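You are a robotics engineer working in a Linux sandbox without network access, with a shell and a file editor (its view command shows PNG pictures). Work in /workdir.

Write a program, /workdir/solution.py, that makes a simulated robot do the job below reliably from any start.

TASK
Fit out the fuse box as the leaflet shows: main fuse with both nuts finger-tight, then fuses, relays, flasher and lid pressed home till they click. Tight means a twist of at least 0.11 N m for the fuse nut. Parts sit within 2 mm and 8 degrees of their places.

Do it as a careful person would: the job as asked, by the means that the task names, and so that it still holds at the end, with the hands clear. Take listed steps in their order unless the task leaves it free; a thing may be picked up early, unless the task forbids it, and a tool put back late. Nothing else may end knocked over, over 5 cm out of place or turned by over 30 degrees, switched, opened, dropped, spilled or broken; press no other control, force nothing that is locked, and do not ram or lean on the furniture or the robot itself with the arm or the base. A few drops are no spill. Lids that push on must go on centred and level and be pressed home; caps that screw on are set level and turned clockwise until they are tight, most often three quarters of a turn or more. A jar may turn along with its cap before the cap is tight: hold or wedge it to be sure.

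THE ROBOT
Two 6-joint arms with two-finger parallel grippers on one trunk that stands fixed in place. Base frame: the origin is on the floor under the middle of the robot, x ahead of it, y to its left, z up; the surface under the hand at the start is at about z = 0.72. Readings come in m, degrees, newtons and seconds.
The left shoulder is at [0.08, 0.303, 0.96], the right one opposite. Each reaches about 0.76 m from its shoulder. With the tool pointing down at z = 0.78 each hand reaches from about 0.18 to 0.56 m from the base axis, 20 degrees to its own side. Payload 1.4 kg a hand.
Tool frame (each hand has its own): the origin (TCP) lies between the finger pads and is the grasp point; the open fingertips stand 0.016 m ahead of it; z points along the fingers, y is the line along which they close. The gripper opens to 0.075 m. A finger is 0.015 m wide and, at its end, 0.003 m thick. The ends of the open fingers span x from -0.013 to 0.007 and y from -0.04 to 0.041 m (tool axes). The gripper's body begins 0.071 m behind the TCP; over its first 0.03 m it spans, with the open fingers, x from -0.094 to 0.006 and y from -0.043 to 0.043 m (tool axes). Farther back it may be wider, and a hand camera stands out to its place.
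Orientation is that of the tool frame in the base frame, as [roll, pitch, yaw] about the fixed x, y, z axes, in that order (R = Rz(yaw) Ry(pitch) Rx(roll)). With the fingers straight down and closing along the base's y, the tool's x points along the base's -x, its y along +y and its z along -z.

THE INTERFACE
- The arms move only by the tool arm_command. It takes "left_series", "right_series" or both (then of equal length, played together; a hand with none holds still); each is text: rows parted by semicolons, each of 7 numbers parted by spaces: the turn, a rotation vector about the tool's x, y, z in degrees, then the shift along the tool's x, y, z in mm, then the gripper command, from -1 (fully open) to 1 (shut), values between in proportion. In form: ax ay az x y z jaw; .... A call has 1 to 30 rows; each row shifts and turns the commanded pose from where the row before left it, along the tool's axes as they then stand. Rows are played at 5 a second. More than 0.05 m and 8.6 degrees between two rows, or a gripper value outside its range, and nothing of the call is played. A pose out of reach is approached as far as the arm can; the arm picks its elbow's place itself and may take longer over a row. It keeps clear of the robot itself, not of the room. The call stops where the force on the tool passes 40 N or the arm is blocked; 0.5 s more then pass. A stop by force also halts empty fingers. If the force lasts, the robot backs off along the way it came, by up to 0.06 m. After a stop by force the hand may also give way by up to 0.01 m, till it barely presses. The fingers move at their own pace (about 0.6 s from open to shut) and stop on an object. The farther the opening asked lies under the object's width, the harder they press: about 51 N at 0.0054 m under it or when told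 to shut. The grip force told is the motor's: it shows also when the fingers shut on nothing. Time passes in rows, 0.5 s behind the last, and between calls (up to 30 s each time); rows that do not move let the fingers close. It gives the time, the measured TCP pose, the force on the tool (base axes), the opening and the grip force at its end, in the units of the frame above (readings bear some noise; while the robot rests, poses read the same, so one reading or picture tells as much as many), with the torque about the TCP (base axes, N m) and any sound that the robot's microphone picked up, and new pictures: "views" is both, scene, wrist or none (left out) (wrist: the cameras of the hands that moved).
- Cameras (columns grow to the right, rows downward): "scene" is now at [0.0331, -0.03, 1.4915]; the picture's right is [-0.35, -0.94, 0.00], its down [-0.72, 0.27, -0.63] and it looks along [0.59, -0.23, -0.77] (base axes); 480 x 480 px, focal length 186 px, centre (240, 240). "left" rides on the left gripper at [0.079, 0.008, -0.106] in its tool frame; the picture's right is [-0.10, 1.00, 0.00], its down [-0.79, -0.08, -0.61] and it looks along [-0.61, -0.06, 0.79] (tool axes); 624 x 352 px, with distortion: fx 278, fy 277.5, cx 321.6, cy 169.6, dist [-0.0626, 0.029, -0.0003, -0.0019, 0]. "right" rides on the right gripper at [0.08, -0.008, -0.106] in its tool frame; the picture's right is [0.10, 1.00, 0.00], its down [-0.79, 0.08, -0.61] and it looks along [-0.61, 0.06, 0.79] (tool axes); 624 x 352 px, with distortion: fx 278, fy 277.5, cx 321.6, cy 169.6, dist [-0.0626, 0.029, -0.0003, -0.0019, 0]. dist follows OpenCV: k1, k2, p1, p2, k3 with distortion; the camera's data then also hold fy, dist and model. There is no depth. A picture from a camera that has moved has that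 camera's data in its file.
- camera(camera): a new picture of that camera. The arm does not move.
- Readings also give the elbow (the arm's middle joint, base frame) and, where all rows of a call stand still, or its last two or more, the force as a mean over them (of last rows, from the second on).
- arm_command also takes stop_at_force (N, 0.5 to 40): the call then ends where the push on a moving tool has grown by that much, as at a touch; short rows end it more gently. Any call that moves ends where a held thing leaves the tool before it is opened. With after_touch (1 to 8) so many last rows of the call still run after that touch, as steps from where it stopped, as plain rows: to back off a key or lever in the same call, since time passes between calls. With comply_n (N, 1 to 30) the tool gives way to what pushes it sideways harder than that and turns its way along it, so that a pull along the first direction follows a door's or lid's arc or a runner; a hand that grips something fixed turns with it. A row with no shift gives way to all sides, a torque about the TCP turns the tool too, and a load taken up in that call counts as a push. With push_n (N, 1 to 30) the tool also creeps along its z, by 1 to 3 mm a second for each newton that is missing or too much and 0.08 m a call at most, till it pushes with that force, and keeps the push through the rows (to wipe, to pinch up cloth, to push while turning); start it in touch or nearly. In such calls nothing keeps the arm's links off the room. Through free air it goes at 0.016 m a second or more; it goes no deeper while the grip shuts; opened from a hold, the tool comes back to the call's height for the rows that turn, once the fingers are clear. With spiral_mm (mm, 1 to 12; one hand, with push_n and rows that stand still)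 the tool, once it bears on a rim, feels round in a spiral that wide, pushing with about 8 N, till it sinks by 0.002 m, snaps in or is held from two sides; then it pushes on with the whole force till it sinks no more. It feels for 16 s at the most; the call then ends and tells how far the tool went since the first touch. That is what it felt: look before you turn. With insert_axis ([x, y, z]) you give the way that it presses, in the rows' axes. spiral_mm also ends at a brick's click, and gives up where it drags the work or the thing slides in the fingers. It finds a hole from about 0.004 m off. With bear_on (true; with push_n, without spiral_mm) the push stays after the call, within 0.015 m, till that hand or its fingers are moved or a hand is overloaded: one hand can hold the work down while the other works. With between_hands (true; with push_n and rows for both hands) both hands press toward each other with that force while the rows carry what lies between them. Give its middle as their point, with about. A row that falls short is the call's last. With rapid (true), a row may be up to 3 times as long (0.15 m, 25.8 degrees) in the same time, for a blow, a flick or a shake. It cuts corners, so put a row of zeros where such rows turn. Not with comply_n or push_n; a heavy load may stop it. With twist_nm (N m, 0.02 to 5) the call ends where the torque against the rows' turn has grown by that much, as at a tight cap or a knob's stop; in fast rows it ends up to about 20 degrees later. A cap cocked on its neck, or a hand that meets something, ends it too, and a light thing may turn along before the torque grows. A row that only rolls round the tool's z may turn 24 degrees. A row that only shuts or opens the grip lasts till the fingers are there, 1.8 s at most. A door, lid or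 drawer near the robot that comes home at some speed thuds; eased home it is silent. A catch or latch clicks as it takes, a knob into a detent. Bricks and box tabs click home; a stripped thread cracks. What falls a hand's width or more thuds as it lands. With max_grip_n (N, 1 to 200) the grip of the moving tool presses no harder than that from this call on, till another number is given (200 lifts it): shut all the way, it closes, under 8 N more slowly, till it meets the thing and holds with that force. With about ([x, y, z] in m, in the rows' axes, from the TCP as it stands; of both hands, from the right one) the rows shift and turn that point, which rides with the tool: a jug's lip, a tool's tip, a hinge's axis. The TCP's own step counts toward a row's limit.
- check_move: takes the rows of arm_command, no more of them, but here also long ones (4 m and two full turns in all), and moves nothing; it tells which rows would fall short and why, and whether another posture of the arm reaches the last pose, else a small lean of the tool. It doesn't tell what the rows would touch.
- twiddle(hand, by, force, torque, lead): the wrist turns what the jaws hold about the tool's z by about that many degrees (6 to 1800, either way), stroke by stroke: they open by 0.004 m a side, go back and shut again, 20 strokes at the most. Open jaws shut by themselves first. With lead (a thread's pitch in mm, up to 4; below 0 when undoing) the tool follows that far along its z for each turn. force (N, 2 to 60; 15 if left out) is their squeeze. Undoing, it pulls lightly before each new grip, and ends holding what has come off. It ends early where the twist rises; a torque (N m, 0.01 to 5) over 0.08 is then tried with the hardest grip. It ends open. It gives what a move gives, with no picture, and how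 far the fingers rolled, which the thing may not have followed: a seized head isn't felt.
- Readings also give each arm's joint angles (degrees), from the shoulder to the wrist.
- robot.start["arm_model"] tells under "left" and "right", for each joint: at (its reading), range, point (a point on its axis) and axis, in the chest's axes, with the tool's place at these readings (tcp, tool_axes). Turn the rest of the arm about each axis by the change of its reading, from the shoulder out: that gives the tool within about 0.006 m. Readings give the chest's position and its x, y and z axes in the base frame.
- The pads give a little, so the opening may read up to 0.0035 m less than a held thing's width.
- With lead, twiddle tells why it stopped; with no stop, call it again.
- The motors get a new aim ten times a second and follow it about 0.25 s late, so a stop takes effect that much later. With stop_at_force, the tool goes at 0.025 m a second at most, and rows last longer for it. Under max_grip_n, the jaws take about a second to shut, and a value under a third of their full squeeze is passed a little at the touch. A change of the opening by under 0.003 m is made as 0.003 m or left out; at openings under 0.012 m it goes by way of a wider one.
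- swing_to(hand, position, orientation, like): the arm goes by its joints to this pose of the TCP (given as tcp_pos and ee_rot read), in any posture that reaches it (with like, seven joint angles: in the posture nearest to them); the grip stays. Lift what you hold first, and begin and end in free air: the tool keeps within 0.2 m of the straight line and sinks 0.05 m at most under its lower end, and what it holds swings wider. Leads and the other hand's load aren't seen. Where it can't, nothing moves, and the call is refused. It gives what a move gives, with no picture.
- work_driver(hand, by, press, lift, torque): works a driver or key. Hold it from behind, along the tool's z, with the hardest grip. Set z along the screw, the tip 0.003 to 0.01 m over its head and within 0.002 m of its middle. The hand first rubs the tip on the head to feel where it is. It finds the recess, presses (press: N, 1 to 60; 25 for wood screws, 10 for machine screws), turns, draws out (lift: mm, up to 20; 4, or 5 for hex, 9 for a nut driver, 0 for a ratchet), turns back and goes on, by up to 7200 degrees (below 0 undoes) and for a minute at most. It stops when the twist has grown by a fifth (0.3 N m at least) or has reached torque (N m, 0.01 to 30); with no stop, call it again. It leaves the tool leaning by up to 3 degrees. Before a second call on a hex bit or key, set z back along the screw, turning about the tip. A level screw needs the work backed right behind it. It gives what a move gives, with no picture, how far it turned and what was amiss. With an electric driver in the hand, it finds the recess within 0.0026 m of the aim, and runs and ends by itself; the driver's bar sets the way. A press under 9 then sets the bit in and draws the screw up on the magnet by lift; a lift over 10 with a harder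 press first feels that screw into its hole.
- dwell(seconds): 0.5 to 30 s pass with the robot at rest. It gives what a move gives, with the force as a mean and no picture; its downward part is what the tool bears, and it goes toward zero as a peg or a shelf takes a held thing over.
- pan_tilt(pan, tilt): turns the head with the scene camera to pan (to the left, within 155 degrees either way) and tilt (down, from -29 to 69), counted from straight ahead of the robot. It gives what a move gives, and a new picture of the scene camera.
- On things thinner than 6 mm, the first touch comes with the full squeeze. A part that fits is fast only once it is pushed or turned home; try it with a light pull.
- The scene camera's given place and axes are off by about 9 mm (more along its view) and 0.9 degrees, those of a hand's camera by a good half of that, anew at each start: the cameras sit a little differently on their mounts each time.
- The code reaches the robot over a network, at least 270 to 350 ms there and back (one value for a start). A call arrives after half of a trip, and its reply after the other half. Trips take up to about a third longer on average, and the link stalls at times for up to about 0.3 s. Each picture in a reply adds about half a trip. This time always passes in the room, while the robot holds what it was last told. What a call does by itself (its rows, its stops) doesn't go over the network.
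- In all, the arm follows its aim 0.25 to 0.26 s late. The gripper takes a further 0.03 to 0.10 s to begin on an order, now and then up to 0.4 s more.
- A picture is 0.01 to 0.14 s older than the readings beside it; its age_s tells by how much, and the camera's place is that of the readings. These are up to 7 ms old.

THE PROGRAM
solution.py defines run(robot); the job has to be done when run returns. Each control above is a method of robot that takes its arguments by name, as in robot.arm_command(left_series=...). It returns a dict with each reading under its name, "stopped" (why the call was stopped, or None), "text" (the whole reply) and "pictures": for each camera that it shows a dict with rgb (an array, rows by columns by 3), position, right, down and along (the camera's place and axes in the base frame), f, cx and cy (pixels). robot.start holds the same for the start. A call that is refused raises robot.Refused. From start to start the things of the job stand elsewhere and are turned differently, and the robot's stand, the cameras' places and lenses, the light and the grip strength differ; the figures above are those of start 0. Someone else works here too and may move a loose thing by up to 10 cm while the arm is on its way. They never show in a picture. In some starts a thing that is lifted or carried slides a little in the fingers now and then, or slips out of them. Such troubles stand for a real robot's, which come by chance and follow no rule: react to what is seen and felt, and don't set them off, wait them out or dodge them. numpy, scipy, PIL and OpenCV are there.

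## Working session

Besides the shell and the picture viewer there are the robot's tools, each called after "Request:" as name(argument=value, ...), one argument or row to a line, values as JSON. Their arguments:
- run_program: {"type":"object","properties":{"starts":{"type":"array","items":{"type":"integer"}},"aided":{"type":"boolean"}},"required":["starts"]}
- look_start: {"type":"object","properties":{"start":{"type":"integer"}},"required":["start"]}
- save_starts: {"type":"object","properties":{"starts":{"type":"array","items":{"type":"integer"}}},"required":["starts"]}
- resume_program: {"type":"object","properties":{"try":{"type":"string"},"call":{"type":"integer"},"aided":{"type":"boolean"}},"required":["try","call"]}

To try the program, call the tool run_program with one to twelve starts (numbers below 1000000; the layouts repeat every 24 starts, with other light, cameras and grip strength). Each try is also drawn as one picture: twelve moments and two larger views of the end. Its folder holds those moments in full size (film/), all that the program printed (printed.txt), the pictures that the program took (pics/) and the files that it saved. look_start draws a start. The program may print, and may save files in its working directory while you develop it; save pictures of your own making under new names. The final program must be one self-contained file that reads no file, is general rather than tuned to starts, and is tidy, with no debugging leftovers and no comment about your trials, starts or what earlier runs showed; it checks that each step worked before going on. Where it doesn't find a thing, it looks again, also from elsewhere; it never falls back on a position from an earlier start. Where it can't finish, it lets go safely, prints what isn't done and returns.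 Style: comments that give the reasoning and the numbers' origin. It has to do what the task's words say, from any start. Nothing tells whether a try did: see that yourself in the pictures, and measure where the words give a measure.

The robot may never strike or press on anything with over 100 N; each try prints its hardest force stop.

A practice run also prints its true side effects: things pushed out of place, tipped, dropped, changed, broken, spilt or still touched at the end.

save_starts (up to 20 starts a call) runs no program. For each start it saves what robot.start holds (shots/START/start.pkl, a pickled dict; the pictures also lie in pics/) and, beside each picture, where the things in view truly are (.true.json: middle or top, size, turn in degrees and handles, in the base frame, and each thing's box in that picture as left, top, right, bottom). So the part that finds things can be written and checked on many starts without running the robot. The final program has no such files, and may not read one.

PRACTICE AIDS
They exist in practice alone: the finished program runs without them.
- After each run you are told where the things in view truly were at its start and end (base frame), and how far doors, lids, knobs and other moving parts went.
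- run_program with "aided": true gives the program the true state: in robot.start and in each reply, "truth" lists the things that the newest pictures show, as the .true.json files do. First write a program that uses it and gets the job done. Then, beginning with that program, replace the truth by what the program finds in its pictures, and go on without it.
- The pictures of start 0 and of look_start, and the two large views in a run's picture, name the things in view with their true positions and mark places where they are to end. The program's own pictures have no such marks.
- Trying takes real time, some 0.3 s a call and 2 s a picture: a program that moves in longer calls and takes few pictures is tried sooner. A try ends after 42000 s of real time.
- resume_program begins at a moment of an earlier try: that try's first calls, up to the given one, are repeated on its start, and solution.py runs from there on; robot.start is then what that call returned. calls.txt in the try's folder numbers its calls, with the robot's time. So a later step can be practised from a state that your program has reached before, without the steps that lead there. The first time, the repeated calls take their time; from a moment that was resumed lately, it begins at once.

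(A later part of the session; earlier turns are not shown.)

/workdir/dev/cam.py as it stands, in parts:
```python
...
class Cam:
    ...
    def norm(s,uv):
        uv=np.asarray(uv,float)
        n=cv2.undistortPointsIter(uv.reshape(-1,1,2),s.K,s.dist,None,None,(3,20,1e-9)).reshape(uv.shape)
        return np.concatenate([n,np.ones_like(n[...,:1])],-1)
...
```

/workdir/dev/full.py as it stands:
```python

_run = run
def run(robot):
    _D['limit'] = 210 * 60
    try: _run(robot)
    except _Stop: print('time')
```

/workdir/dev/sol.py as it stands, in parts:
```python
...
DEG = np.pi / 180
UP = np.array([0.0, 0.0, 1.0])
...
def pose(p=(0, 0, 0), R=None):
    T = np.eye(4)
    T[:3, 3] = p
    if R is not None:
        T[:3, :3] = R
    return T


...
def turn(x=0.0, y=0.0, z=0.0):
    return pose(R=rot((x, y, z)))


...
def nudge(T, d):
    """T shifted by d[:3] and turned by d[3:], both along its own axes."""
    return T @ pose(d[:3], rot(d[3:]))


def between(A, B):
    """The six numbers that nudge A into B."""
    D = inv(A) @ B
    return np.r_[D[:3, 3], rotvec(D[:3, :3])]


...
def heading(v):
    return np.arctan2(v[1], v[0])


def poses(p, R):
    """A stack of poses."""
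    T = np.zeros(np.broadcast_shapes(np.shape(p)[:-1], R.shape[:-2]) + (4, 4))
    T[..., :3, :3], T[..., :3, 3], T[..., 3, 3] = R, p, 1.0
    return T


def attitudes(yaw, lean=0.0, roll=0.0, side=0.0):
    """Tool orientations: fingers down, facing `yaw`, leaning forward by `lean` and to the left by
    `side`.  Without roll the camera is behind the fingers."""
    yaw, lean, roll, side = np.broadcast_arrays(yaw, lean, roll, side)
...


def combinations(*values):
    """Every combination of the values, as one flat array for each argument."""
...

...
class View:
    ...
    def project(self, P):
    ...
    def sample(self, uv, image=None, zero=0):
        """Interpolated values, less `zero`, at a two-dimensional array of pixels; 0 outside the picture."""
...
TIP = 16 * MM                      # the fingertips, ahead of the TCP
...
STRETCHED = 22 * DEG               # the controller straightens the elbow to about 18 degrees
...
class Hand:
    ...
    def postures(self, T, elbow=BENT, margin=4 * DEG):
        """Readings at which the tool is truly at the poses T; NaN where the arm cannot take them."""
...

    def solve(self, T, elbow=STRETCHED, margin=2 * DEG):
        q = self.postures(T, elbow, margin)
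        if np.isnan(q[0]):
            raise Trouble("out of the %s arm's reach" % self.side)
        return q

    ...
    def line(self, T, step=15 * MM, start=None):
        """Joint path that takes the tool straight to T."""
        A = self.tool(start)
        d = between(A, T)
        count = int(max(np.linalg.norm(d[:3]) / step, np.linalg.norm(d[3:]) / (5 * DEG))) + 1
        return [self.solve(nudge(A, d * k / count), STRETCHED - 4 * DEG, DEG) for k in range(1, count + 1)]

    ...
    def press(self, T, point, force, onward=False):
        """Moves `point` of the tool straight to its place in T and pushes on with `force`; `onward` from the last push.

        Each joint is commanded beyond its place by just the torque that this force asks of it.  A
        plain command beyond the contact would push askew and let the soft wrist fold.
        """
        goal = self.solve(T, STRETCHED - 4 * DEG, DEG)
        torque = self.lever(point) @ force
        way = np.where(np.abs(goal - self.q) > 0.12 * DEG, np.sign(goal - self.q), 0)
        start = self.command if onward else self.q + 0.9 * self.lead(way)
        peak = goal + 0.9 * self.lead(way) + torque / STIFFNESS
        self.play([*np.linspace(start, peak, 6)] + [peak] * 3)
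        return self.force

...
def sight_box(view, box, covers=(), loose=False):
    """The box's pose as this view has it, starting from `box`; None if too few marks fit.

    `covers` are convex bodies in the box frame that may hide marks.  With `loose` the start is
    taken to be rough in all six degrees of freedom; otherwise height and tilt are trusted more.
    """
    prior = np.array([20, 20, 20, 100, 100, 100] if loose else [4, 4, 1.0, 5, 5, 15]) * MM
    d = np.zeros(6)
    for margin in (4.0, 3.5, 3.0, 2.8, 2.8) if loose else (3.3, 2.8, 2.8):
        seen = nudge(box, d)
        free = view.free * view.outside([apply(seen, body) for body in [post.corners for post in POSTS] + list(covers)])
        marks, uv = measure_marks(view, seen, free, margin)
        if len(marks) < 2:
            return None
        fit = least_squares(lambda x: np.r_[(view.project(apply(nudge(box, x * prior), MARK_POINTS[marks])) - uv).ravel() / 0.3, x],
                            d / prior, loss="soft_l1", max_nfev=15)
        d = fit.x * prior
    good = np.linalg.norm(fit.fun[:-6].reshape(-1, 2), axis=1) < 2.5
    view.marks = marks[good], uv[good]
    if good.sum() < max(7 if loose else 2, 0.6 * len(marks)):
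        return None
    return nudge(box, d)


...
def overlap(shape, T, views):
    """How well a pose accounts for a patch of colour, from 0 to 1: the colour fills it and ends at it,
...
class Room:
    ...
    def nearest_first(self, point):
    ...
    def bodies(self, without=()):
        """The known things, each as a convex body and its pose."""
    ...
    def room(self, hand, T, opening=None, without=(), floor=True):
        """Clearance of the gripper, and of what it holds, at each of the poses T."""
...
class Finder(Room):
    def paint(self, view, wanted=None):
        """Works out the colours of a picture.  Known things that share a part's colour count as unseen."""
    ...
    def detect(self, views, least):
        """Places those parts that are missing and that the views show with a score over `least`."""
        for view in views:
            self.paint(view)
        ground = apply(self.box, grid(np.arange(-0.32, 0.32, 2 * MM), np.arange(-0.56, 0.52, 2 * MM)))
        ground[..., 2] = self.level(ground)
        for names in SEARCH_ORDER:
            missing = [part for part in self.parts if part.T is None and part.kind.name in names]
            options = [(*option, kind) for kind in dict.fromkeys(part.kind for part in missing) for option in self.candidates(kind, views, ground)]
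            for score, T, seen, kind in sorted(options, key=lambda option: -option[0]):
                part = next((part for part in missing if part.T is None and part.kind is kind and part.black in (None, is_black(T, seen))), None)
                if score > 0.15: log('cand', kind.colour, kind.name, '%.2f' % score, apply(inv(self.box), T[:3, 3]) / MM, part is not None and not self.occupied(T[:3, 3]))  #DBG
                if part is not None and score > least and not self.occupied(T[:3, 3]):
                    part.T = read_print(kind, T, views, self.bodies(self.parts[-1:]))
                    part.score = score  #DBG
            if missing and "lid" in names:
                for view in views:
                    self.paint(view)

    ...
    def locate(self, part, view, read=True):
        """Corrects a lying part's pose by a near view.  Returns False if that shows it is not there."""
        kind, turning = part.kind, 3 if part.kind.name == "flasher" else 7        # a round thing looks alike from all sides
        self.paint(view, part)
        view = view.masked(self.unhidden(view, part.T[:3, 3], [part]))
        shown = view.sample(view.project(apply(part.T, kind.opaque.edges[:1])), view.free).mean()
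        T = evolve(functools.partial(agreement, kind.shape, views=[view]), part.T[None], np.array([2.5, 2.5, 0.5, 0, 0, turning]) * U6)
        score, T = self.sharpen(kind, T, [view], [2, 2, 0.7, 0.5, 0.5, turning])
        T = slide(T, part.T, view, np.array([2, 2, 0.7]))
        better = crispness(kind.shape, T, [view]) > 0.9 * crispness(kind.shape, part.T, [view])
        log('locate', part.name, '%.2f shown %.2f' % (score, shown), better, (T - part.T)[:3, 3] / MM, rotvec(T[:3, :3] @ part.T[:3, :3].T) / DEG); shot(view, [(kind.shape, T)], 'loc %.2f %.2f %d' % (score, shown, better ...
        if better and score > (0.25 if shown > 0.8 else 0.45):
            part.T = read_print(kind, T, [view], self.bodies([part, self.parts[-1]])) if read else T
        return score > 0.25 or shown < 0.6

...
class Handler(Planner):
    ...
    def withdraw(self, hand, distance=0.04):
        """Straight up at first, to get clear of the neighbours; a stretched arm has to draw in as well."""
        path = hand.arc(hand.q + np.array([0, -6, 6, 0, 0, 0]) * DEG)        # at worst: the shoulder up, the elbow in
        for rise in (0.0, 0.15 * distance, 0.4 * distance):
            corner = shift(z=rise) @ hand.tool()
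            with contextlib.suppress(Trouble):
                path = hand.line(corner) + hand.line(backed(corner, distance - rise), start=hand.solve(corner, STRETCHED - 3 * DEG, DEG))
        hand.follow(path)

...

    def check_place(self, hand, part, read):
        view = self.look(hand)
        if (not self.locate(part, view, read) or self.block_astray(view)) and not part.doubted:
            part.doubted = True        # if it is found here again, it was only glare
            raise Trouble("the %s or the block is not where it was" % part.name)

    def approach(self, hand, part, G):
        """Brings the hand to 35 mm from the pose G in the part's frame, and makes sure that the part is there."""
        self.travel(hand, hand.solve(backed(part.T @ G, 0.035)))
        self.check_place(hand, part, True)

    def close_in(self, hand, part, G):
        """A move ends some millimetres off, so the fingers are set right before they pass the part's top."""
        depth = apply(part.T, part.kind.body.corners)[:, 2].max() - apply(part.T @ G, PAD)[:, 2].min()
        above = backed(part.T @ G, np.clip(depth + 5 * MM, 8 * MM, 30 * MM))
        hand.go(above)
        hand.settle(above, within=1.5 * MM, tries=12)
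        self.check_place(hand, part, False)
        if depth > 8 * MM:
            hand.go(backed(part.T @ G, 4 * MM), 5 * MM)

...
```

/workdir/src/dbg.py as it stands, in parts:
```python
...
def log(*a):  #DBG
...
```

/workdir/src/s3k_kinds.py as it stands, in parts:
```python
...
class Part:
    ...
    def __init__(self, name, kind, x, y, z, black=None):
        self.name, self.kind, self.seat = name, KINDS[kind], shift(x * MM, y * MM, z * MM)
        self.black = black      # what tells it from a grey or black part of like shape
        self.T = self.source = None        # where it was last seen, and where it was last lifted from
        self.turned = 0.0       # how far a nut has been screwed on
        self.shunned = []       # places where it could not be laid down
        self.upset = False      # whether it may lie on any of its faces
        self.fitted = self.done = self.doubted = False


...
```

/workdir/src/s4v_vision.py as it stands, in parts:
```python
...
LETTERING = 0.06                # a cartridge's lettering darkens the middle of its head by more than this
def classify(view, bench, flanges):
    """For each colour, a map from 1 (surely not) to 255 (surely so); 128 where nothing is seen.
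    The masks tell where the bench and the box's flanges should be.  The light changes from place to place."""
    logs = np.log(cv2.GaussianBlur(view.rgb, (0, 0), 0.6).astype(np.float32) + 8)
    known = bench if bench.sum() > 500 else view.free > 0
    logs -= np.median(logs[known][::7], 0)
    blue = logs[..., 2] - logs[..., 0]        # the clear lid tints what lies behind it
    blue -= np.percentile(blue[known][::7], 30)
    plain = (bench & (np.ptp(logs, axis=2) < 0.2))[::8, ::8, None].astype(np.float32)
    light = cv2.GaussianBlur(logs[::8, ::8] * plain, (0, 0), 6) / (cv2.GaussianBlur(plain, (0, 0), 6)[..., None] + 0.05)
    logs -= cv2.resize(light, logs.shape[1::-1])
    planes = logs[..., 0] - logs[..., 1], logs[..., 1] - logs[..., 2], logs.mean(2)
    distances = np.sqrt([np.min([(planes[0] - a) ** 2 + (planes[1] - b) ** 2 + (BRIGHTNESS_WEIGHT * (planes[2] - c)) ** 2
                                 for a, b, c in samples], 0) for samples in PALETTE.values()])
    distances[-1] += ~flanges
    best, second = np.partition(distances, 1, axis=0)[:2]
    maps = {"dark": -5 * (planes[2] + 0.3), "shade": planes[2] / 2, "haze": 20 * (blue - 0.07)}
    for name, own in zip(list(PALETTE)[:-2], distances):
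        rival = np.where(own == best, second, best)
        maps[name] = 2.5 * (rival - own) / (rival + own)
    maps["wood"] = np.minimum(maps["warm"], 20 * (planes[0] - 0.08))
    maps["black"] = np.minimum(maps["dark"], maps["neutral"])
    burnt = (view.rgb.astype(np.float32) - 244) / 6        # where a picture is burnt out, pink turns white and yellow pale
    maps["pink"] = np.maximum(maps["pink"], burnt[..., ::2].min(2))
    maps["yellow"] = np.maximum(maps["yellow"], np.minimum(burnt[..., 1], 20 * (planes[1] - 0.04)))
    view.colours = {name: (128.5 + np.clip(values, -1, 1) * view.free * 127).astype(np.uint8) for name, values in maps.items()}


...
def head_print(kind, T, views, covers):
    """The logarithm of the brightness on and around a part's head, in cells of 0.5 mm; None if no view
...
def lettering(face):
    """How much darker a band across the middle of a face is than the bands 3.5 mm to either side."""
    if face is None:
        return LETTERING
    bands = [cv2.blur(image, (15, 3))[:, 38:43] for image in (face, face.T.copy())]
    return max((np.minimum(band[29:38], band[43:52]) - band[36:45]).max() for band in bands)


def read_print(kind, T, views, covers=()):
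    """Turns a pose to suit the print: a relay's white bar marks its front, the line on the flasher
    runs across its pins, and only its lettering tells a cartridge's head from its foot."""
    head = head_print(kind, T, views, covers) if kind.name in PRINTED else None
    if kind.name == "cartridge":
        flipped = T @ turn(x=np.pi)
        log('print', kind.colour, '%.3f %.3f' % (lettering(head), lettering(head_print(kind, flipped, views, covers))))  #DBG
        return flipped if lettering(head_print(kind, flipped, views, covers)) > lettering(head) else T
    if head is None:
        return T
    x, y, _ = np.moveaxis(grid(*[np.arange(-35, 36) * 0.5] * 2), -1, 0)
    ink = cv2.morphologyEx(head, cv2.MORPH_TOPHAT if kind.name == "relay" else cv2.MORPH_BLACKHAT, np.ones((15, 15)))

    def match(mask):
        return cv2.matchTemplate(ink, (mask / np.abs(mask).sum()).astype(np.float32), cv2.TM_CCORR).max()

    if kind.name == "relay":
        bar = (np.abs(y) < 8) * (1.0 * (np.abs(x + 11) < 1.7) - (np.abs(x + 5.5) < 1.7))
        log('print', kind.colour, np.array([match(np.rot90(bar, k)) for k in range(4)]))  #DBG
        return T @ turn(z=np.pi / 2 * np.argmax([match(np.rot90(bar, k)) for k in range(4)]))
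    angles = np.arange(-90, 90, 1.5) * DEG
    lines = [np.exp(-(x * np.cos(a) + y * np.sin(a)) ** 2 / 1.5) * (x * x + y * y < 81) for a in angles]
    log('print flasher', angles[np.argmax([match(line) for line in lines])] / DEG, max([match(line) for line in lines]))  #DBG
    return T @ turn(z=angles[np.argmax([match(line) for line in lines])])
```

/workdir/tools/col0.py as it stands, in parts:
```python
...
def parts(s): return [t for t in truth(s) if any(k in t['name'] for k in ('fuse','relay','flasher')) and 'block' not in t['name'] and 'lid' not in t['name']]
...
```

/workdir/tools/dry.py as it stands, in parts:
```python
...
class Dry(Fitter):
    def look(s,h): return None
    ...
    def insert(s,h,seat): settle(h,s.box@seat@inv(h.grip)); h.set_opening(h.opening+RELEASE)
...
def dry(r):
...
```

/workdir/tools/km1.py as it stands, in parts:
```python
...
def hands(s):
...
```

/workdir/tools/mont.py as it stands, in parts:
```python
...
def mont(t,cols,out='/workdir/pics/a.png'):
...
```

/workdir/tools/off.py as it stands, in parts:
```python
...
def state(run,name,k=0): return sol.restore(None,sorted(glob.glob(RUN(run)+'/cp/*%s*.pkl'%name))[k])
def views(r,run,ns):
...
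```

```bash
cd /workdir; grep -n "solve(.*STRETCHED" src/*.py | cut -c1-60; tools/ed <<'E'
sub('s3','if len(marks) < 2:','if len(marks) < 3:','max(7 if loose else 2, 0.6','max(7 if loose else 3, 0.6')
sub('s2','''    def solve(self, T, elbow=STRETCHED, margin=2 * DEG):
        q = self.postures(T, elbow, margin)''','''    def solve(self, T):
        q = self.postures(T, STRETCHED - 4 * DEG, DEG)''','self.solve(nudge(A, d * k / count), STRETCHED - 4 * DEG, DEG)','self.solve(nudge(A, d * k / count))','self.solve(T, STRETCHED - 4 * DEG, DEG)\n        torque','self.solve(T)\n        torque')
sub('s8','hand.solve(corner, STRETCHED - 3 * DEG, DEG)','hand.solve(corner)',
'''    def check_place(self, hand, part, read):
        view = self.look(hand)
''','''    def check_place(self, hand, part, G, read):
        view, before = self.look(hand), part.T
''','''is not where it was" % part.name)
''','''is not where it was" % part.name)
        if np.isnan(hand.postures(part.T @ G, STRETCHED)[0]) and np.linalg.norm(between(before, part.T)[3:]) < 20 * DEG:
            part.T = pose(part.T[:3, 3], before[:3, :3])        # the arm cannot follow this turn, but the fingers will undo it
''','self.check_place(hand, part, True)','self.check_place(hand, part, G, True)','self.check_place(hand, part, False)','self.check_place(hand, part, G, False)')
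sub('src/s4v_vision.py','''    if face is None:
        return LETTERING
''','','''def read_print(kind, T, views, covers=()):''','''def read_print(kind, T, views, covers=(), ends=None):''',
'''tells a cartridge's head from its foot."""''','''tells a cartridge's head from its foot.  The list
    `ends` keeps how much of it either end has shown, since glare can make it faint."""''',
'''        flipped = T @ turn(x=np.pi)
        log('print', kind.colour, '%.3f %.3f' % (lettering(head), lettering(head_print(kind, flipped, views, covers))))  #DBG
        return flipped if lettering(head_print(kind, flipped, views, covers)) > lettering(head) else T
''','''        flipped, ends = T @ turn(x=np.pi), ends or [LETTERING] * 2
        here, there = (last if face is None else lettering(face) for last, face in zip(ends, (head, head_print(kind, flipped, views, covers))))
        log('print', kind.colour, '%.3f %.3f' % (here, there))  #DBG
        ends[:] = max(here, there), min(here, there)
        return flipped if there > here else T
''')
sub('src/s3k_kinds.py','''        self.upset = False ''','''        self.ends = None        # how much lettering its head and its foot have shown from near
        self.upset = False ''')
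sub('s6','''                    part.T = read_print(kind, T, views, self.bodies(self.parts[-1:]))
''','''                    part.T, part.ends = read_print(kind, T, views, self.bodies(self.parts[-1:])), [LETTERING] * 2
''','self.bodies([part, self.parts[-1]])) if read','self.bodies([part, self.parts[-1]]), part.ends) if read')
E
grep -n "upset\|shunned" src/dbg.py tools/off.py tools/dry.py | cut -c1-200; tools/l 050_start57 1301 1745 "settled|locate|box" 120 | grep -i "pink\|FOUND\|TROUBLE" | head -30
```

```text
src/s2_arm.py:163:    def solve(self, T, elbow=STRETCHED, ma
src/s2_arm.py:299:        return [self.solve(nudge(A, d * k 
src/s2_arm.py:357:        goal = self.solve(T, STRETCHED - 4
src/s6_find.py:290:        self.travel(hand, hand.solve(asid
src/s8_work.py:29:                path = hand.line(corner) +
src/dbg.py:51:    for p in obj.parts: p.__dict__.setdefault('shunned', []); p.__dict__.setdefault('upset', False)  #DBG
tools/dry.py:43:    for p in r.parts: p.fitted=p.done=p.doubted=False; p.turned=0.; p.shunned=[]; p.upset=False
[1301 409 3038] print pink 0.043 0.060
[1301 409 3038] TROUBLE the 30 A cartridge could not be brought to its seat 
[1301 409 3038] checkpoint trouble
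[1397 439 3226] cand pink cartridge 0.29 [-232.43 -126.58 -22.16] True
[1397 439 3226] print pink 0.060 0.060
[1537 485 3540] cand pink cartridge 0.37 [-232.15 -126.41 -22.19] True
[1537 485 3540] print pink 0.060 0.060
[1737 550 3996] cand pink cartridge 0.33 [-231.89 -125.91 -22.22] True
[1737 550 3996] cand pink cartridge 0.33 [-231.89 -125.91 -22.22] True
[1737 550 3996] print pink 0.060 -0.002
[1743 552 4023] FOUND 30 A cartridge
```

```bash
cd /workdir; sed -i "s/p.__dict__.setdefault('upset', False)/p.__dict__.setdefault('upset', False); p.__dict__.setdefault('ends', None)/" src/dbg.py; sed -i "s/p.upset=False/p.upset=False; p.ends=None/" tools/dry.py; tools/build dev/full.py; cat tools/off.py; cat tools/tfind.py | head -40; cat > /tmp/p.py <<'E'
import sys; sys.path.insert(0,'/workdir/tools')
from off import *
r=state('050_start57','trouble',-1)
import glob
print(sorted(glob.glob('/workdir/runs/050_start57/cp/*'))[:20])
E
python3 /tmp/p.py | cut -c1-900
```

```text
import sys,glob,pickle,re,time;sys.path[:0]=['/workdir/dev','/workdir/tools']
from sol import *
import sol
from mont import mont
def RUN(r): return sorted(glob.glob('/workdir/runs/'+r+('' if 'start' in r else '_*')))[-1]
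def state(run,name,k=0): return sol.restore(None,sorted(glob.glob(RUN(run)+'/cp/*%s*.pkl'%name))[k])
def views(r,run,ns):
    V=[]
    for n in ns:
        v=load_view(RUN(run),n)
        if v.side=='scene': continue
        v.hand=r.hands[v.side=='right'];V.append(v)
    return V
def survey_of(run):
    """state after calibration and the first survey's views"""
    if run.startswith('017'):
        import smos
        V,box,H=smos.survey_views(RUN(run))
        class Rb: start=pickle.load(open(RUN(run)+'/start.pkl','rb'))
        r=Fitter(Rb); r.hands=[H['left'],H['right']]; r.box=box; r.block=box@BLOCK_PLACE
        for v in V: v.free=v.free.copy()
        return r,V
    L=open(RUN(run)+'/log.txt').read().splitlines(); k=[i for i,l in enumerate(L) if 'checkpoint calibrated' in l][0]
    a=int(L[k].split()[1]); b=int([l for l in L[k:] if ' cand ' in l][0].split()[1])
    r=state(run,'calibrated'); r.parts=parts_list(); return r,views(r,run,range(a+1,b+1))[:27]
ALL=['017_start%d'%s for s in (9,16,20,23)]+['031_start%d'%s for s in (4,13,15,22)]+['044_start%d'%s for s in (24,25,26,27,29,31,34,35,36,38,42,43)]
def found(run):
    r,V=survey_of(run); r.leaflet,T=pickle.load(open('/workdir/dev/found%s.pkl'%run.split('start')[-1],'rb'))
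    for p,t in zip(r.parts,T): p.T=t
    return r,V
import sys;sys.path.insert(0,'/workdir/tools')
from off import *
from truth import truth
t=[]
for run in sys.argv[1:] or ALL:
    r,V=survey_of(run); t0=time.time(); r.find_leaflet(V); r.detect(V,.25); t2=time.time()
    T=truth(int(run.split('start')[-1])); o=[]
    for p in r.parts:
        if p.T is None: o.append('MISSING %s;'%p.name); t.append(np.zeros((88,88,3),np.uint8)); continue
        c=apply(p.T,(p.kind.shape.low+p.kind.shape.high)/2); th=min(T,key=lambda t:np.linalg.norm(t['centre']-c)); d=np.linalg.norm(th['centre']-c)/MM
        if d<15 and not any(w in p.name for w in {"ten":["10 A"],"fifteen":["15 A"],"twenty":["20 A"],"thirty":["30 A f"],"five":["5 A"]}.get(th["name"].split()[0],[th["name"].replace("fuse ","").replace("box ","").split()[0]])): o.append("WRONG %s=%s;"%(p.name,th["name"]))
        if p.score<.5 or 7<d<25: o.append('%s %.2f %s %.0f;'%(p.name,p.score,th['name'] if d<25 else '',d))
        v=(r.showing(V,p.T[:3,3],.01) or V)[0]; size=2.2*278*(p.kind.shape.high-p.kind.shape.low).max()/np.linalg.norm(v.centre-c)*(.6 if p.kind.name in('lid','main') else 1)
        t.append(cv2.resize(draw(v,[(p.kind.shape,p.T)],c,size,176/size),(88,88),interpolation=cv2.INTER_AREA))
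    print(run[9:],'%.1fs'%(t2-t0),*o)
    pickle.dump((r.leaflet,[p.T for p in r.parts]),open('/workdir/dev/found%s.pkl'%run.split('start')[-1],'wb'))
mont(t,18)
['/workdir/runs/050_start57/cp/0000226.2_calibrated.pkl', '/workdir/runs/050_start57/cp/0001289.7_found.pkl', '/workdir/runs/050_start57/cp/0001302.4_trouble.pkl', '/workdir/runs/050_start57/cp/0001377.0_gathered.pkl', '/workdir/runs/050_start57/cp/0001422.0_above_main_fuse.pkl', '/workdir/runs/050_start57/cp/0001450.3_done_main_fuse.pkl', '/workdir/runs/050_start57/cp/0001540.5_above_left_nut.pkl', '/workdir/runs/050_start57/cp/0002188.9_done_left_nut.pkl', '/workdir/runs/050_start57/cp/0002225.5_above_right_nut.pkl', '/workdir/runs/050_start57/cp/0002917.8_done_right_nut.pkl', '/workdir/runs/050_start57/cp/0003038.3_trouble.pkl', '/workdir/runs/050_start57/cp/0004173.2_above_40_A_cartridge.pkl', '/workdir/runs/050_start57/cp/0004213.8_done_40_A_cartridge.pkl', '/workdir/runs/050_start57/cp/0004235.2_trouble.pkl', '/workdir/runs/050_start57/cp/0004472.4_above_horn_relay.pkl', '/workdir/
```

```bash
cd /workdir; cat > /tmp/p.py <<'E'
import sys; sys.path.insert(0,'/workdir/tools')
from off import *
run='050_start57'
r=state(run,'trouble',1); p=r.parts[3]; T=p.T
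V=views(r,run,range(404,440)); t=[]
for v in V:
    c=v.project(T[:3,3])
    if not(10<c[0]<614 and 10<c[1]<342) or (v.centre-T[:3,3])@v.T[:3,2]>0 or v.sample(c[None,None],v.free)[0,0]<1: continue
    r.paint(v,p)
    x,y=c.astype(int); s=22
    logs=np.log(cv2.GaussianBlur(v.rgb,(0,0),.6).astype(np.float32)+8)
    ring=np.median(logs[max(0,y-30):y+30,max(0,x-30):x+30].reshape(-1,3),0)
    tp=v.project(T[:3,3]+UP*0.006).astype(int)
    l=logs[tp[1]-1:tp[1]+2,tp[0]-1:tp[0]+2].mean((0,1))-ring
    print(v.n if hasattr(v,'n') else '', v.side,v.rgb[tp[1],tp[0]],np.exp(ring).round()-8,'rg %.2f gb %.2f br %.2f'%(l[0]-l[1],l[1]-l[2],l.mean()),'ov %.2f'%overlap(p.kind.shape,T,[v]))
    a=cv2.getRectSubPix(v.rgb,(2*s,2*s),(float(x),float(y))); b=cv2.getRectSubPix(v.colours['pink'],(2*s,2*s),(float(x),float(y)))
    t+=[cv2.resize(a,(132,132),interpolation=0),cv2.resize(np.dstack([b]*3),(132,132),interpolation=0)]
mont(t,8)
E
python3 /tmp/p.py
```

```text
405 right [249 186 223] [183. 174. 153.] rg 0.23 gb -0.30 br 0.24 ov 0.86
406 left [201 123 143] [159. 129. 131.] rg 0.28 gb -0.13 br 0.08 ov 0.82
407 right [250 182 220] [184. 173. 153.] rg 0.25 gb -0.30 br 0.23 ov 0.88
408 left [190 112 134] [149. 123. 122.] rg 0.31 gb -0.16 br 0.07 ov 0.82
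409 right [237 175 211] [176. 166. 147.] rg 0.24 gb -0.30 br 0.23 ov 0.89
410 right [242 210 241] [201. 193. 170.] rg 0.10 gb -0.26 br 0.20 ov 0.08
411 left [237 220 231] [202. 187. 165.] rg 0.00 gb -0.17 br 0.22 ov 0.03
412 left [242 165 196] [170. 155. 134.] rg 0.27 gb -0.30 br 0.26 ov 0.84
413 left [245 220 238] [206. 190. 168.] rg 0.03 gb -0.19 br 0.22 ov 0.03
414 left [254 249 252] [216. 200. 179.] rg -0.06 gb -0.11 br 0.23 ov 0.64
416 left [255 224 246] [209. 193. 169.] rg 0.05 gb -0.22 br 0.23 ov 0.14
418 left [254 247 255] [231. 216. 194.] rg -0.04 gb -0.14 br 0.16 ov 0.35
420 left [239 233 236] [209. 196. 177.] rg -0.04 gb -0.11 br 0.19 ov 0.01
421 left [248 232 244] [214. 199. 178.] rg -0.00 gb -0.16 br 0.20 ov 0.07
430 right [255 249 255] [231. 221. 196.] rg -0.02 gb -0.14 br 0.15 ov 0.75
435 right [255 233 255] [225. 216. 193.] rg 0.05 gb -0.20 br 0.15 ov 0.54
438 right [255 233 254] [220. 211. 187.] rg 0.04 gb -0.20 br 0.18 ov 0.72
```

View /workdir/pics/a.png

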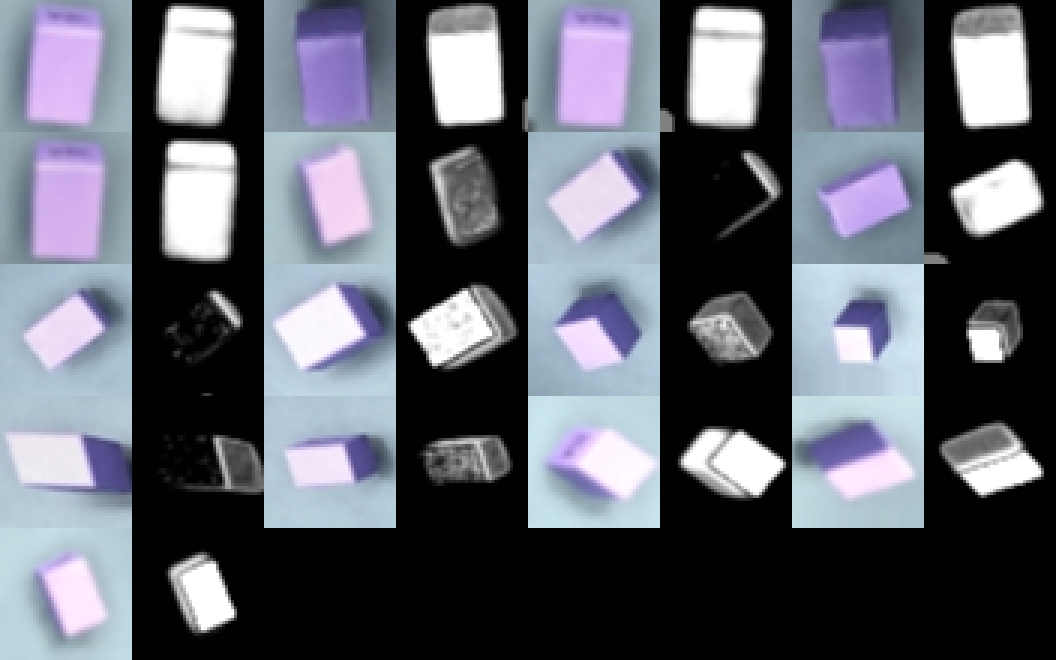

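```bash
cd /workdir; tools/ed dev/full.py <<'E'
sub('src/s4v_vision.py','''    maps["pink"] = np.maximum(maps["pink"], burnt[..., ::2].min(2))
''','''    pale = np.min([12 * (planes[0] + 0.08), -25 * (planes[1] + 0.07), 15 * (planes[2] - 0.1)], 0)
    maps["pink"] = np.max([maps["pink"], burnt[..., ::2].min(2), pale], 0)
''')
E
python3 /tmp/p.py | awk '{printf "%s:%s ", $1, $NF}'; echo; python3 tools/tfind.py $(cd runs; ls -d 048_start* 050_start*) 044_start24 044_start25 044_start26 044_start27 | cut -c1-260; grep -c . /tmp/mc?.txt; grep -h FAIL /tmp/mc?.txt
```

```text
405:0.91 406:0.83 407:0.93 408:0.82 409:0.94 410:0.76 411:0.84 412:0.89 413:0.88 414:0.70 416:0.55 418:0.41 420:0.40 421:0.67 430:0.76 435:0.59 438:0.81 
45 12.8s
47 11.3s right nut 0.48 fuse nut 3;
50 11.7s
52 12.3s 20 A fuse of slot 8 0.48 twenty amp fuse 1;
54 12.6s
56 12.3s 5 A fuse of slot 7 0.49  80; lid 0.31 fuse box lid 1;
65 12.6s
66 13.3s
53 13.6s
55 13.8s MISSING horn relay;
57 15.1s 20 A fuse of slot 8 0.33 twenty amp fuse 3;
59 15.2s
61 12.9s
63 14.2s
64 14.1s fan relay 0.57 fan relay 8;
68 14.2s flasher 0.38 flasher unit 3;
24 14.7s
25 13.6s
26 12.2s
27 13.0s
/tmp/mc0.txt:44
/tmp/mc1.txt:27
30 FAIL L12 k7 early [773  24] r765 16s (17)l50 lay1 !!nogrip !!nogrip | !!nogrip !!nogrip
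34 FAIL L16 k14 late [ 744 -578] r739 8s drag100 !!nogrip !!nogrip
40 FAIL L17 k9 late [ 150 -130] r192 87s !!nogrip !!nogrip 87s
48 FAIL L0 k13 late [751 -93] r722 70s drag40 (17)l50 lay1 !!nogrip !!nogrip 70s
58 FAIL L11 k16 early [ 788 -130] r748 11s !!nogrip !!nogrip | !!nogrip !!nogrip
66 FAIL L9 k9 early [ 730 -100] r699 12s drag90 !!no clear way for the right arm drag90 !!no clear way for the right arm | drag90 !!no clear way for the right arm drag90 !!no clear way for the right arm
1 FAIL L6 k6 late [159  89] r233 166s (8)l-20 lay0 !!nogrip !!nogrip 166s
9 FAIL L12 k4 early [ 802 -303] r743 35s !!nogrip !!nogrip 17s | !!nogrip !!nogrip 18s
23 FAIL L11 k16 early [ 832 -114] r795 15s !!nogrip !!nogrip | !!nogrip !!nogrip
25 FAIL L5 k1 late [757 159] r712 25s !!nogrip !!nogrip 25s
35 FAIL L18 k12 early [801  20] r793 19s !!nogrip !!nogrip | !!nogrip !!nogrip
45 FAIL L0 k15 early [750 -76] r726 111s drag10 drag60 drag100 36s | drag15 !!nogrip !!nogrip 75s
49 FAIL L1 k14 early [ 795 -232] r739 23s (13)r40t12 lay0 !!nogrip !!nogrip | !!nogrip !!nogrip
```

```bash
cd /workdir; cat src/s5_room.py
```

```text
# ---------------------------------------------------------------- moving about the bench

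PLATE = brick((-100, -520, 820), (150, 520, 905), None)      # the part of the robot that carries the arms
GUARDS = [brick((-100, -520, 795), (x, 520, z), None) for x, z in ((178, 852), (138, 930))]      # the controller keeps the hands out


def bounds(body, T):
    """A body at the pose T as an obstacle: the pose of its middle and its half size."""
    low, high = body.corners.min(0), body.corners.max(0)
    return T @ pose((low + high) / 2), (high - low) / 2


def clearances(T, points, radii, solids):
    """For each of the poses T, the least room between the points that ride on it and the solids."""
    room = np.full(len(T), 0.05, np.float32)
    world = points @ T[:, :3, :3].transpose(0, 2, 1).astype(np.float32) + T[:, None, :3, 3].astype(np.float32)
    low, high = world.min((0, 1), initial=9) - 0.1, world.max((0, 1), initial=-9) + 0.1
    for S, half in solids:
        extent = np.abs(S[:3, :3]) @ half
        if (S[:3, 3] + extent < low).any() or (S[:3, 3] - extent > high).any():
            continue
        outside = np.abs((world - S[:3, 3].astype(np.float32)) @ S[:3, :3].astype(np.float32)) - half.astype(np.float32)
        inside = np.minimum(np.maximum(np.maximum(outside[..., 0], outside[..., 1]), outside[..., 2]), 0)
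        np.maximum(outside, 0, out=outside)
        room = np.minimum(room, (np.sqrt(np.einsum("npd,npd->np", outside, outside)) + inside - radii).min(1))
    return room


def lowest(T, points, radii):
    """The least height of the points at the poses T.  5 mm of each radius are only for things that could slip between them."""
    return (T[..., 2, :3] @ points.T + T[..., 2, 3:] - (radii - 5 * MM).clip(0)).min(-1)


class Room:
    """What is known of the bench, and the moves that keep clear of it."""

    def __init__(self, robot):
        self.robot = robot
        self.hands = [Hand(robot, "left"), Hand(robot, "right")]
        self.bench = 0.72           # as the task gives it, until the pictures tell it better
        self.box = self.block = self.leaflet = None
        self.parts = parts_list()

    def nearest_first(self, point):
        return sorted(self.hands, key=lambda hand: np.linalg.norm(hand.shoulder - point))

    def other(self, hand):
        return self.hands[hand is self.hands[0]]

    def bodies(self, without=()):
        """The known things, each as a convex body and its pose."""
        if self.leaflet is None:        # until the bench is known, keep high and in front
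            bodies = [(brick((235, -400, -30), (500, 600, 300), None), self.box), (brick((-600, -900, -30), (600, 900, 35), None), self.box)]
        else:                           # another leaflet stands left of ours
            bodies = [(body, self.box) for body in [CASE, LEDGE, FLANGES, NEIGHBOUR] + BOLTS + POSTS]
            bodies += [(BLOCK, self.block), (LEAFLET, self.leaflet), (LEAFLET, self.leaflet @ shift(0.0, 0.74))]
        bodies += [(body, self.box) for body in WALLS]
        held = [hand.load for hand in self.hands]
        bodies += [(body, part.T) for part in self.parts if part.T is not None and part not in [*without, *held] for body in part.kind.shape.solids]
        return bodies + [(body, np.eye(4)) for body in GUARDS]

    def solids(self, without=()):
        return [bounds(body, T) for body, T in self.bodies(without)]

    def room(self, hand, T, opening=None, without=(), floor=True):
        """Clearance of the gripper, and of what it holds, at each of the poses T."""
        points, radii = gripper_points(round(hand.opening if opening is None else opening, 3))
        if hand.load is not None and hand.load not in without:
            skin = apply(hand.grip, hand.load.kind.shape.edges[0, ::3]).astype(np.float32)
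            points, radii = np.vstack([points, skin]), np.r_[radii, np.zeros(len(skin), np.float32)]
        T = np.reshape(T, (-1, 4, 4))
        room = clearances(T, points, radii, self.solids(without))
        return np.minimum(room, lowest(T, points, radii) - self.bench) if floor else room

    def first_clear(self, hand, T, cost, needed, elbow=BENT, **options):
        """The postures for the poses T that are in reach and clear of things, cheapest first."""
        q = hand.postures(T, elbow)
        fine = np.flatnonzero(~np.isnan(q[:, 0]))
        fine = fine[np.argsort(cost(q)[fine])]
        for first in range(0, len(fine), 16):
            some = fine[first:first + 16]
            yield from q[some[self.room(hand, T[some], **options) > needed]]

    def route(self, hand, goal, start=None):
        """A joint path to the posture `goal` that keeps 20 mm from everything where it can."""
        start = hand.q if start is None else start
        ends = hand.tool([start, goal])
        needed = min(20 * MM, self.room(hand, ends).min()) - 2 * MM
        best = None
        for rise in (0.0, 0.03, 0.06, 0.1, 0.15):
            stops = [start]
            for T in ends:
                up = max(0.0, ends[:, 2, 3].min() + rise - T[2, 3])
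                # a stretched arm can rise only by drawing in, one under the plate only by reaching out
                above = poses(T[:3, 3] + up * (UP + np.outer((0, -0.4, -1, 1), unit((T[:3, 3] - hand.shoulder) * (1, 1, 0)))), T[:3, :3])
                q = hand.postures(above, STRETCHED, DEG)
                fine = ~np.isnan(q[:, 0])
                if up > 0 and fine.any():
                    stops.append(q[fine][np.minimum(self.room(hand, above[fine]), needed).argmax()])
            path = [q for a, b in zip(stops, stops[1:] + [goal]) for q in hand.arc(b, a)]
            halves = [(a + b) / 2 for a, b in zip([start] + path, path)]
            room = self.room(hand, hand.tool(path + halves)).min()
            if best is None or room > best[0]:
                best = room, path
            if room > needed:
                break
        if best[0] < min(needed, 4 * MM):
            raise Trouble("no clear way for the %s arm" % hand.side)
        return best[1]

    def travel(self, hand, goal, alone=True):
        if alone:
            self.park(self.other(hand))
        path = [hand.q.copy()] + self.route(hand, goal)
        try:
            hand.follow(path[1:])
        except Trouble:        # something is in the way: back off from it
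            reached = int(np.linalg.norm(path - hand.q, axis=1).argmin())
            hand.follow(path[reached::-1][:4], learn=False)
            raise
        hand.rebase()

    def park(self, hand):
        """Out to the side, where the hand is in the way of neither the other one nor the head."""
        side = np.sign(hand.shoulder[1])
        goal = hand.solve(pose((0.25, side * 0.36, self.bench + 0.23), attitudes(-side * 15 * DEG)))
        if np.abs(goal - hand.q).max() > 4 * DEG:
            hand.follow(hand.arc(goal) if self.box is None else self.route(hand, goal))

    def view_poses(self, hand, target, distance, lean, roll, side=0.0, off=20 * DEG):
        """Tool poses that show `target` from `distance`, `off` away from the fingers' direction."""
        R = attitudes(heading(target - hand.shoulder), lean, roll, side)
        sight = R @ [-np.sin(off), 0, np.cos(off)]
        return poses(target - sight * distance[:, None] - R @ hand.eye[:3, 3], R), sight

    def view_posture(self, hand, target, near, needed=25 * MM, way=-UP):
        """A posture that shows `target` from about the distance `near`, looking along `way`; or None."""
        distance, lean, roll, side = combinations(near * np.array([1, 1.15, 1.3, 1.5, 1.8]), np.arange(-30, 56, 5) * DEG,
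                                                  np.arange(-90, 91, 30) * DEG, np.array([-15, 0, 15]) * DEG)
        T, sight = self.view_poses(hand, target, distance, lean, roll, side)
        cost = np.log(distance / np.clip(sight @ way, 0.05, 1) ** 2) + 0.05 * np.abs(roll) + 0.2 * np.abs(side)
        return next(self.first_clear(hand, T, lambda q: cost + 0.1 * np.abs(q[:, 5] - hand.q[5]), needed), None)

    def look(self, hand):
        hand.play([hand.command], views="wrist")       # the arm creeps on for a moment after a move
        return hand.view(hand.reply["pictures"][hand.side])

    def picture(self, hand, posture):
        """A view from a posture.  If the arm stops short, the view is as good for being known."""
        with contextlib.suppress(Trouble):
            self.travel(hand, posture)
        if np.abs(posture - hand.q).max() > 3 * DEG: log('PICTURE short', hand.stop, (posture - hand.q) / DEG)  #DBG
        return self.look(hand)

    def pictures(self, targets, near):
        """Views of points, each given with the way to look along it.  One hand does its share first."""
        views = []
        for hand in sorted(self.hands, key=lambda hand: abs(hand.tool()[1, 3])):
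            own = [(point, way) for point, way in targets if self.nearest_first(point)[0] is hand]
            while own:
                point, way = own.pop(int(np.argmin([np.linalg.norm(point - hand.tool()[:3, 3]) for point, _ in own])))
                posture = self.view_posture(hand, point, near, way=way)
                if posture is not None:
                    views.append(self.picture(hand, posture))
        return views

    # -- finding the box, and calibrating the arms on it

    def scene(self, pan=0.0, tilt=55.0):
        view = View(self.robot.pan_tilt(pan=pan, tilt=tilt)["pictures"]["scene"])
        keep_view(view)  #DBG
        return view

    def sight(self, hand, view):
        """Measures the box's marks in a picture, for the calibration."""
        seen = sight_box(view, self.box, loose=True) if len(hand.sightings) > 3 else None
        if seen is None:
            seen = sight_box(view, search_marks(view, self.box), loose=True)
        if seen is not None:
            view.rgb = view.free = None
            hand.sightings.append(view)
        return seen

    def find_box(self):
        for pan in (0.0, -20.0, 20.0):
            for box in box_candidates(self.scene(pan), self.bench):
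                self.box = box
                hand = self.nearest_first(box[:3, 3])[0]
                posture = self.view_posture(hand, box[:3, 3], 0.28, 48 * MM)
                seen = None if posture is None else self.sight(hand, self.picture(hand, posture))
                if seen is not None:
                    self.box = calibrate([hand], box, self.bench)
                    return
                self.park(hand)
        raise Trouble("the fuse box was not found")

    def study_box(self, hand, bends, count):
        """Looks at the box from postures that differ as much as they can with the elbow within `bends`."""
        if not hand.sightings:
            self.sight(hand, self.picture(hand, self.view_posture(hand, self.box[:3, 3], 0.28, 48 * MM)))
            self.box = calibrate([hand], self.box, self.bench)
        ranges = np.array([(-45, 45), (5, 80), bends, (-30, 82), (35, 145), (-110, 110)]) * DEG
        ranges[0] += hand.zeros[0] + hand.signs[0] * heading(self.box[:3, 3] - hand.shoulder)
        q = np.random.default_rng(0).uniform(*ranges.T, (20000, 6)).clip(*(hand.limits + np.array([6, -6]) * DEG).T)
        cameras = hand.tool(q) @ hand.eye
        rays = self.box[:3, 3] - cameras[:, :3, 3]
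        (x, y, z), far = np.einsum("ni,nij->jn", rays, cameras[:, :3, :3]), np.linalg.norm(rays, axis=1)
        off = np.hypot(x / 0.55, (y + 0.1 * z) / 0.27) / z.clip(1e-3)        # from the part of the picture above the fingers
        cost = np.max([off, np.abs(far - 0.25) / 0.1, (1 + rays[:, 2] / far) / 0.38], 0)
        q = q[np.argsort(cost)[:min(25 * count, (cost < 1.6).sum())]]
        q, chosen = q[self.room(hand, hand.tool(q)) > 45 * MM], [view.q for view in hand.sightings]
        for _ in range(min(count, len(q))):
            chosen.append(q[np.linalg.norm((q[:, None] - chosen) * (2, 1, 1, 1, 1, 0.5), axis=2).min(1).argmax()])
        chosen = chosen[len(hand.sightings):]
        while chosen:
            posture = chosen.pop(int(np.argmin([np.linalg.norm(q - hand.q) for q in chosen])))
            if self.sight(hand, self.picture(hand, posture)) is not None and len(hand.sightings) in (2, 4, 7):
                calibrate([hand], self.box, self.bench)
        self.box = calibrate(self.hands, self.box, self.bench)
```

```bash
cd /workdir; cat tools/dry.py | head -60; grep -n "def attitudes" -A14 src/s1_geom.py src/s5_room.py | head -30; ls runs/050_start63 runs/050_start63/cp | head -30
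```

```text
import sys; sys.path.insert(0,'/workdir/tools')
from far import *
import sol, copy
def follow(h,path,**k):
    if len(path): h.q=np.array(path[-1]); h.command=h.q.copy()
def settle(h,T,*a,**k): follow(h,[h.solve(T)]); return 0.0
def set_opening(h,o): h.opening=min(o,FULL_OPENING); h.jaw=0
Hand.follow,Hand.settle,Hand.set_opening=follow,settle,set_opening
Hand.play=Hand.rebase=Hand.press=Hand.ease=lambda *a,**k:True
Hand.view=lambda h:None
sol.read_print=lambda kind,T,*a:T
class Dry(Fitter):
    def look(s,h): return None
    def paint(s,*a): pass
    def locate(s,*a,**k): return True
    def block_astray(s,v): return False
    def trace_held(s,kind,T,*a): return T
    def shut(s,h,w): h.opening=w-1*MM; h.jaw=1; return True
    def lower(s,h,T,within=0): settle(h,T)
    def in_hand(s,h,T): s.travel(h,h.solve(T))
    def search_again(s,p):
        up=p.kind.up(p.T)
        if abs(up@{"blade":Z,"main":Y}.get(p.kind.name,0*Z))>.5 and not s.plugged(p): up=p.kind.ups[0]
        if p.T[2,:3]@up<.95 or p.T[2,3]<s.bench+.001:
            a=p.T[:3,:3]@(X if abs(up[2])>.5 else Z); p.T=p.kind.resting(up,p.T[0,3],p.T[1,3],heading(a),s.bench)
        else: p.T=s.rested(p.kind,p.T[None])[0] if not s.plugged(p) else p.T
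    def insert(s,h,seat): settle(h,s.box@seat@inv(h.grip)); h.set_opening(h.opening+RELEASE)
    cover=insert
    def screw(s,p):
        h=s.fitting_grips(p)[0][1]; s.story.append('S'+'/'.join(str(None if x is None else len(x)*5-5) for x in [s.stroke(h,p,z*MM) for z in (7.5,5,2.5,0)])); p.T=s.box@p.seat
    def pick(s,h,p,g,o,twist=0.,anyhow=False): s.story.append('%s%s%.0f%s'%('' if p is s.now else '(%d)'%s.parts.index(p),h.side[0],g.lean/DEG,'t%.0f'%(twist/DEG) if twist else '')); return Fitter.pick(s,h,p,g,o,twist,anyhow)
    def lay(s,h,P): s.story.append('lay%.0f'%P[2,2]); return Fitter.lay(s,h,P)
    def drag(s,p,h,path,m): s.story.append('drag%.0f'%(np.linalg.norm(m)/MM)); return Fitter.drag(s,p,h,path,m)
    def persist(s,step,p,n):
        s.story,s.now,t=[],p,time.time(); sol.say=lambda e:s.story.append('!!%s'%(e if isinstance(e,Trouble) else __import__('traceback').format_exc())); Fitter.persist(s,step,p,min(n,2))
        if time.time()-t>15: s.story.append('%.0fs'%(time.time()-t))
        s.all.append((s.parts.index(p),step.__name__,s.story))
class Rb:
    class Refused(Exception): pass
def dry(r):
    r=copy.copy(r); r.parts=[copy.copy(p) for p in r.parts]; r.hands=[copy.copy(h) for h in r.hands]
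    r.__class__=Dry; r.robot=Rb; r.all=[]
    for p in r.parts: p.fitted=p.done=p.doubted=False; p.turned=0.; p.shunned=[]; p.upset=False; p.ends=None
    return r
if __name__=='__main__':
  for s,r in states():
    if sys.argv[1:] and str(s%24) not in sys.argv[1:]: continue
    r=dry(r); t=time.time()
    for p in r.parts:
        if p.T is None: p.done=True; print('missing',p.name)
    r.fit_all()
    print(s%24,'%.0fs'%(time.time()-t),[p.name for p in r.parts if not p.done],'; '.join('%s%d %s'%(n[0]*(n!='fit'),k,' '.join(st)) for k,n,st in r.all if len(st)>3 or any(x[0] in '!dS(' for x in st)),flush=True)
src/s1_geom.py:93:def attitudes(yaw, lean=0.0, roll=0.0, side=0.0):
src/s1_geom.py-94-    """Tool orientations: fingers down, facing `yaw`, leaning forward by `lean` and to the left by
src/s1_geom.py-95-    `side`.  Without roll the camera is behind the fingers."""
src/s1_geom.py-96-    yaw, lean, roll, side = np.broadcast_arrays(yaw, lean, roll, side)
src/s1_geom.py-97-    R = Rotation.from_euler("ZYX", np.stack([yaw, -lean, side], -1))
src/s1_geom.py-98-    return (R * Rotation.from_euler("YZ", np.stack([np.full(roll.shape, np.pi), roll], -1))).as_matrix()
src/s1_geom.py-99-
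src/s1_geom.py-100-
src/s1_geom.py-101-def combinations(*values):
src/s1_geom.py-102-    """Every combination of the values, as one flat array for each argument."""
src/s1_geom.py-103-    return [a.ravel() for a in np.meshgrid(*values, indexing="ij")]
src/s1_geom.py-104-
src/s1_geom.py-105-
src/s1_geom.py-106-def cuboid(low, high):
src/s1_geom.py-107-    return np.array(list(itertools.product(*zip(low, high))), float)
runs/050_start63:
calls.txt
cp
film
film.png
h
log.txt
pics
printed.txt
s
solution.py
trace.txt
v

runs/050_start63/cp:
0000232.5_calibrated.pkl
0000557.3_found.pkl
0000557.3_gathered.pkl
0000611.9_above_main_fuse.pkl
0000629.6_done_main_fuse.pkl
0000736.0_above_left_nut.pkl
0001300.0_done_left_nut.pkl
0001340.4_above_right_nut.pkl
0001960.8_done_right_nut.pkl
0001960.8_trouble.pkl
0002285.8_trouble.pkl
0002614.0_trouble.pkl
0002940.5_trouble.pkl
0003272.2_trouble.pkl
0003400.5_above_40_A_cartridge.pkl
```

```bash
cd /workdir; cat > /tmp/q.py <<'E'
import sys; sys.path.insert(0,'/workdir/tools')
from dry import *
r=dry(state('050_start63','trouble',0)); p=r.parts[3]; print(p.T.round(3)); h=r.hands[1]; print(h.limits.T/DEG)
lean, roll, side = combinations(np.arange(-90, 0, 5) * DEG, np.arange(-120, 121, 15) * DEG, np.arange(-60,61,15) * DEG)
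for pos in (p.T[:3,3]-[.012,0,0],np.array([.14,-.13,.723]),np.array([.14,.089,.74]),np.array([.11,-.25,.723]),np.array([.11,-.05,.723])):
  for yaw in (heading(pos-h.shoulder),0.):
    h=r.nearest_first(pos)[0]
    R=attitudes(yaw,lean,roll,side); T=poses(pos+.002*UP-R[:,:,2]*TIP,R)
    q=h.postures(T,STRETCHED); ok=~np.isnan(q[:,0]); room=r.room(h,T[ok],0.,[p]); good=np.flatnonzero(ok)[room>0]
    print(pos.round(3),'yaw %.0f'%(yaw/DEG),ok.sum(),len(good),'leans',np.unique(lean[good]/DEG).round(),'rolls',np.unique(roll[good]/DEG).round(),'sides',np.unique(side[good]/DEG).round(), 'reach leans',np.unique(lean[ok]/DEG).round()[[0,-1]] if ok.any() else '')
E
python3 /tmp/q.py
```

```text
[[ 0.   -0.59  0.8   0.14]
 [ 0.   -0.8  -0.59 -0.34]
 [ 1.    0.   -0.    0.73]
 [ 0.    0.    0.    1.  ]]
[[-148.  -88.    2.  -88.    2. -118.]
 [ 173.  118.  175.   88.  178.  118.]]
[ 0.13 -0.34  0.73] yaw -30 2074 0 leans [] rolls [] sides [] reach leans [-90.  -5.]
[ 0.13 -0.34  0.73] yaw 0 2101 0 leans [] rolls [] sides [] reach leans [-90.  -5.]
[ 0.14 -0.13  0.72] yaw 65 1458 0 leans [] rolls [] sides [] reach leans [-60.  -5.]
[ 0.14 -0.13  0.72] yaw 0 1590 2 leans [-60.] rolls [-90.  90.] sides [0.] reach leans [-90.  -5.]
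[0.14 0.09 0.74] yaw 78 1153 8 leans [-30. -20. -15. -10.  -5.] rolls [-30. -15.   0.  60.  75.] sides [45. 60.] reach leans [-90.  -5.]
[0.14 0.09 0.74] yaw 0 1464 11 leans [-70. -65. -60. -45.] rolls [-90.   0.  90. 105.] sides [-15.   0.  15.] reach leans [-90.  -5.]
[ 0.11 -0.25  0.72] yaw -85 1778 0 leans [] rolls [] sides [] reach leans [-90.  -5.]
[ 0.11 -0.25  0.72] yaw 0 2161 0 leans [] rolls [] sides [] reach leans [-90.  -5.]
[ 0.11 -0.05  0.72] yaw 79 1088 0 leans [] rolls [] sides [] reach leans [-45.  -5.]
[ 0.11 -0.05  0.72] yaw 0 1197 0 leans [] rolls [] sides [] reach leans [-90.  -5.]
```

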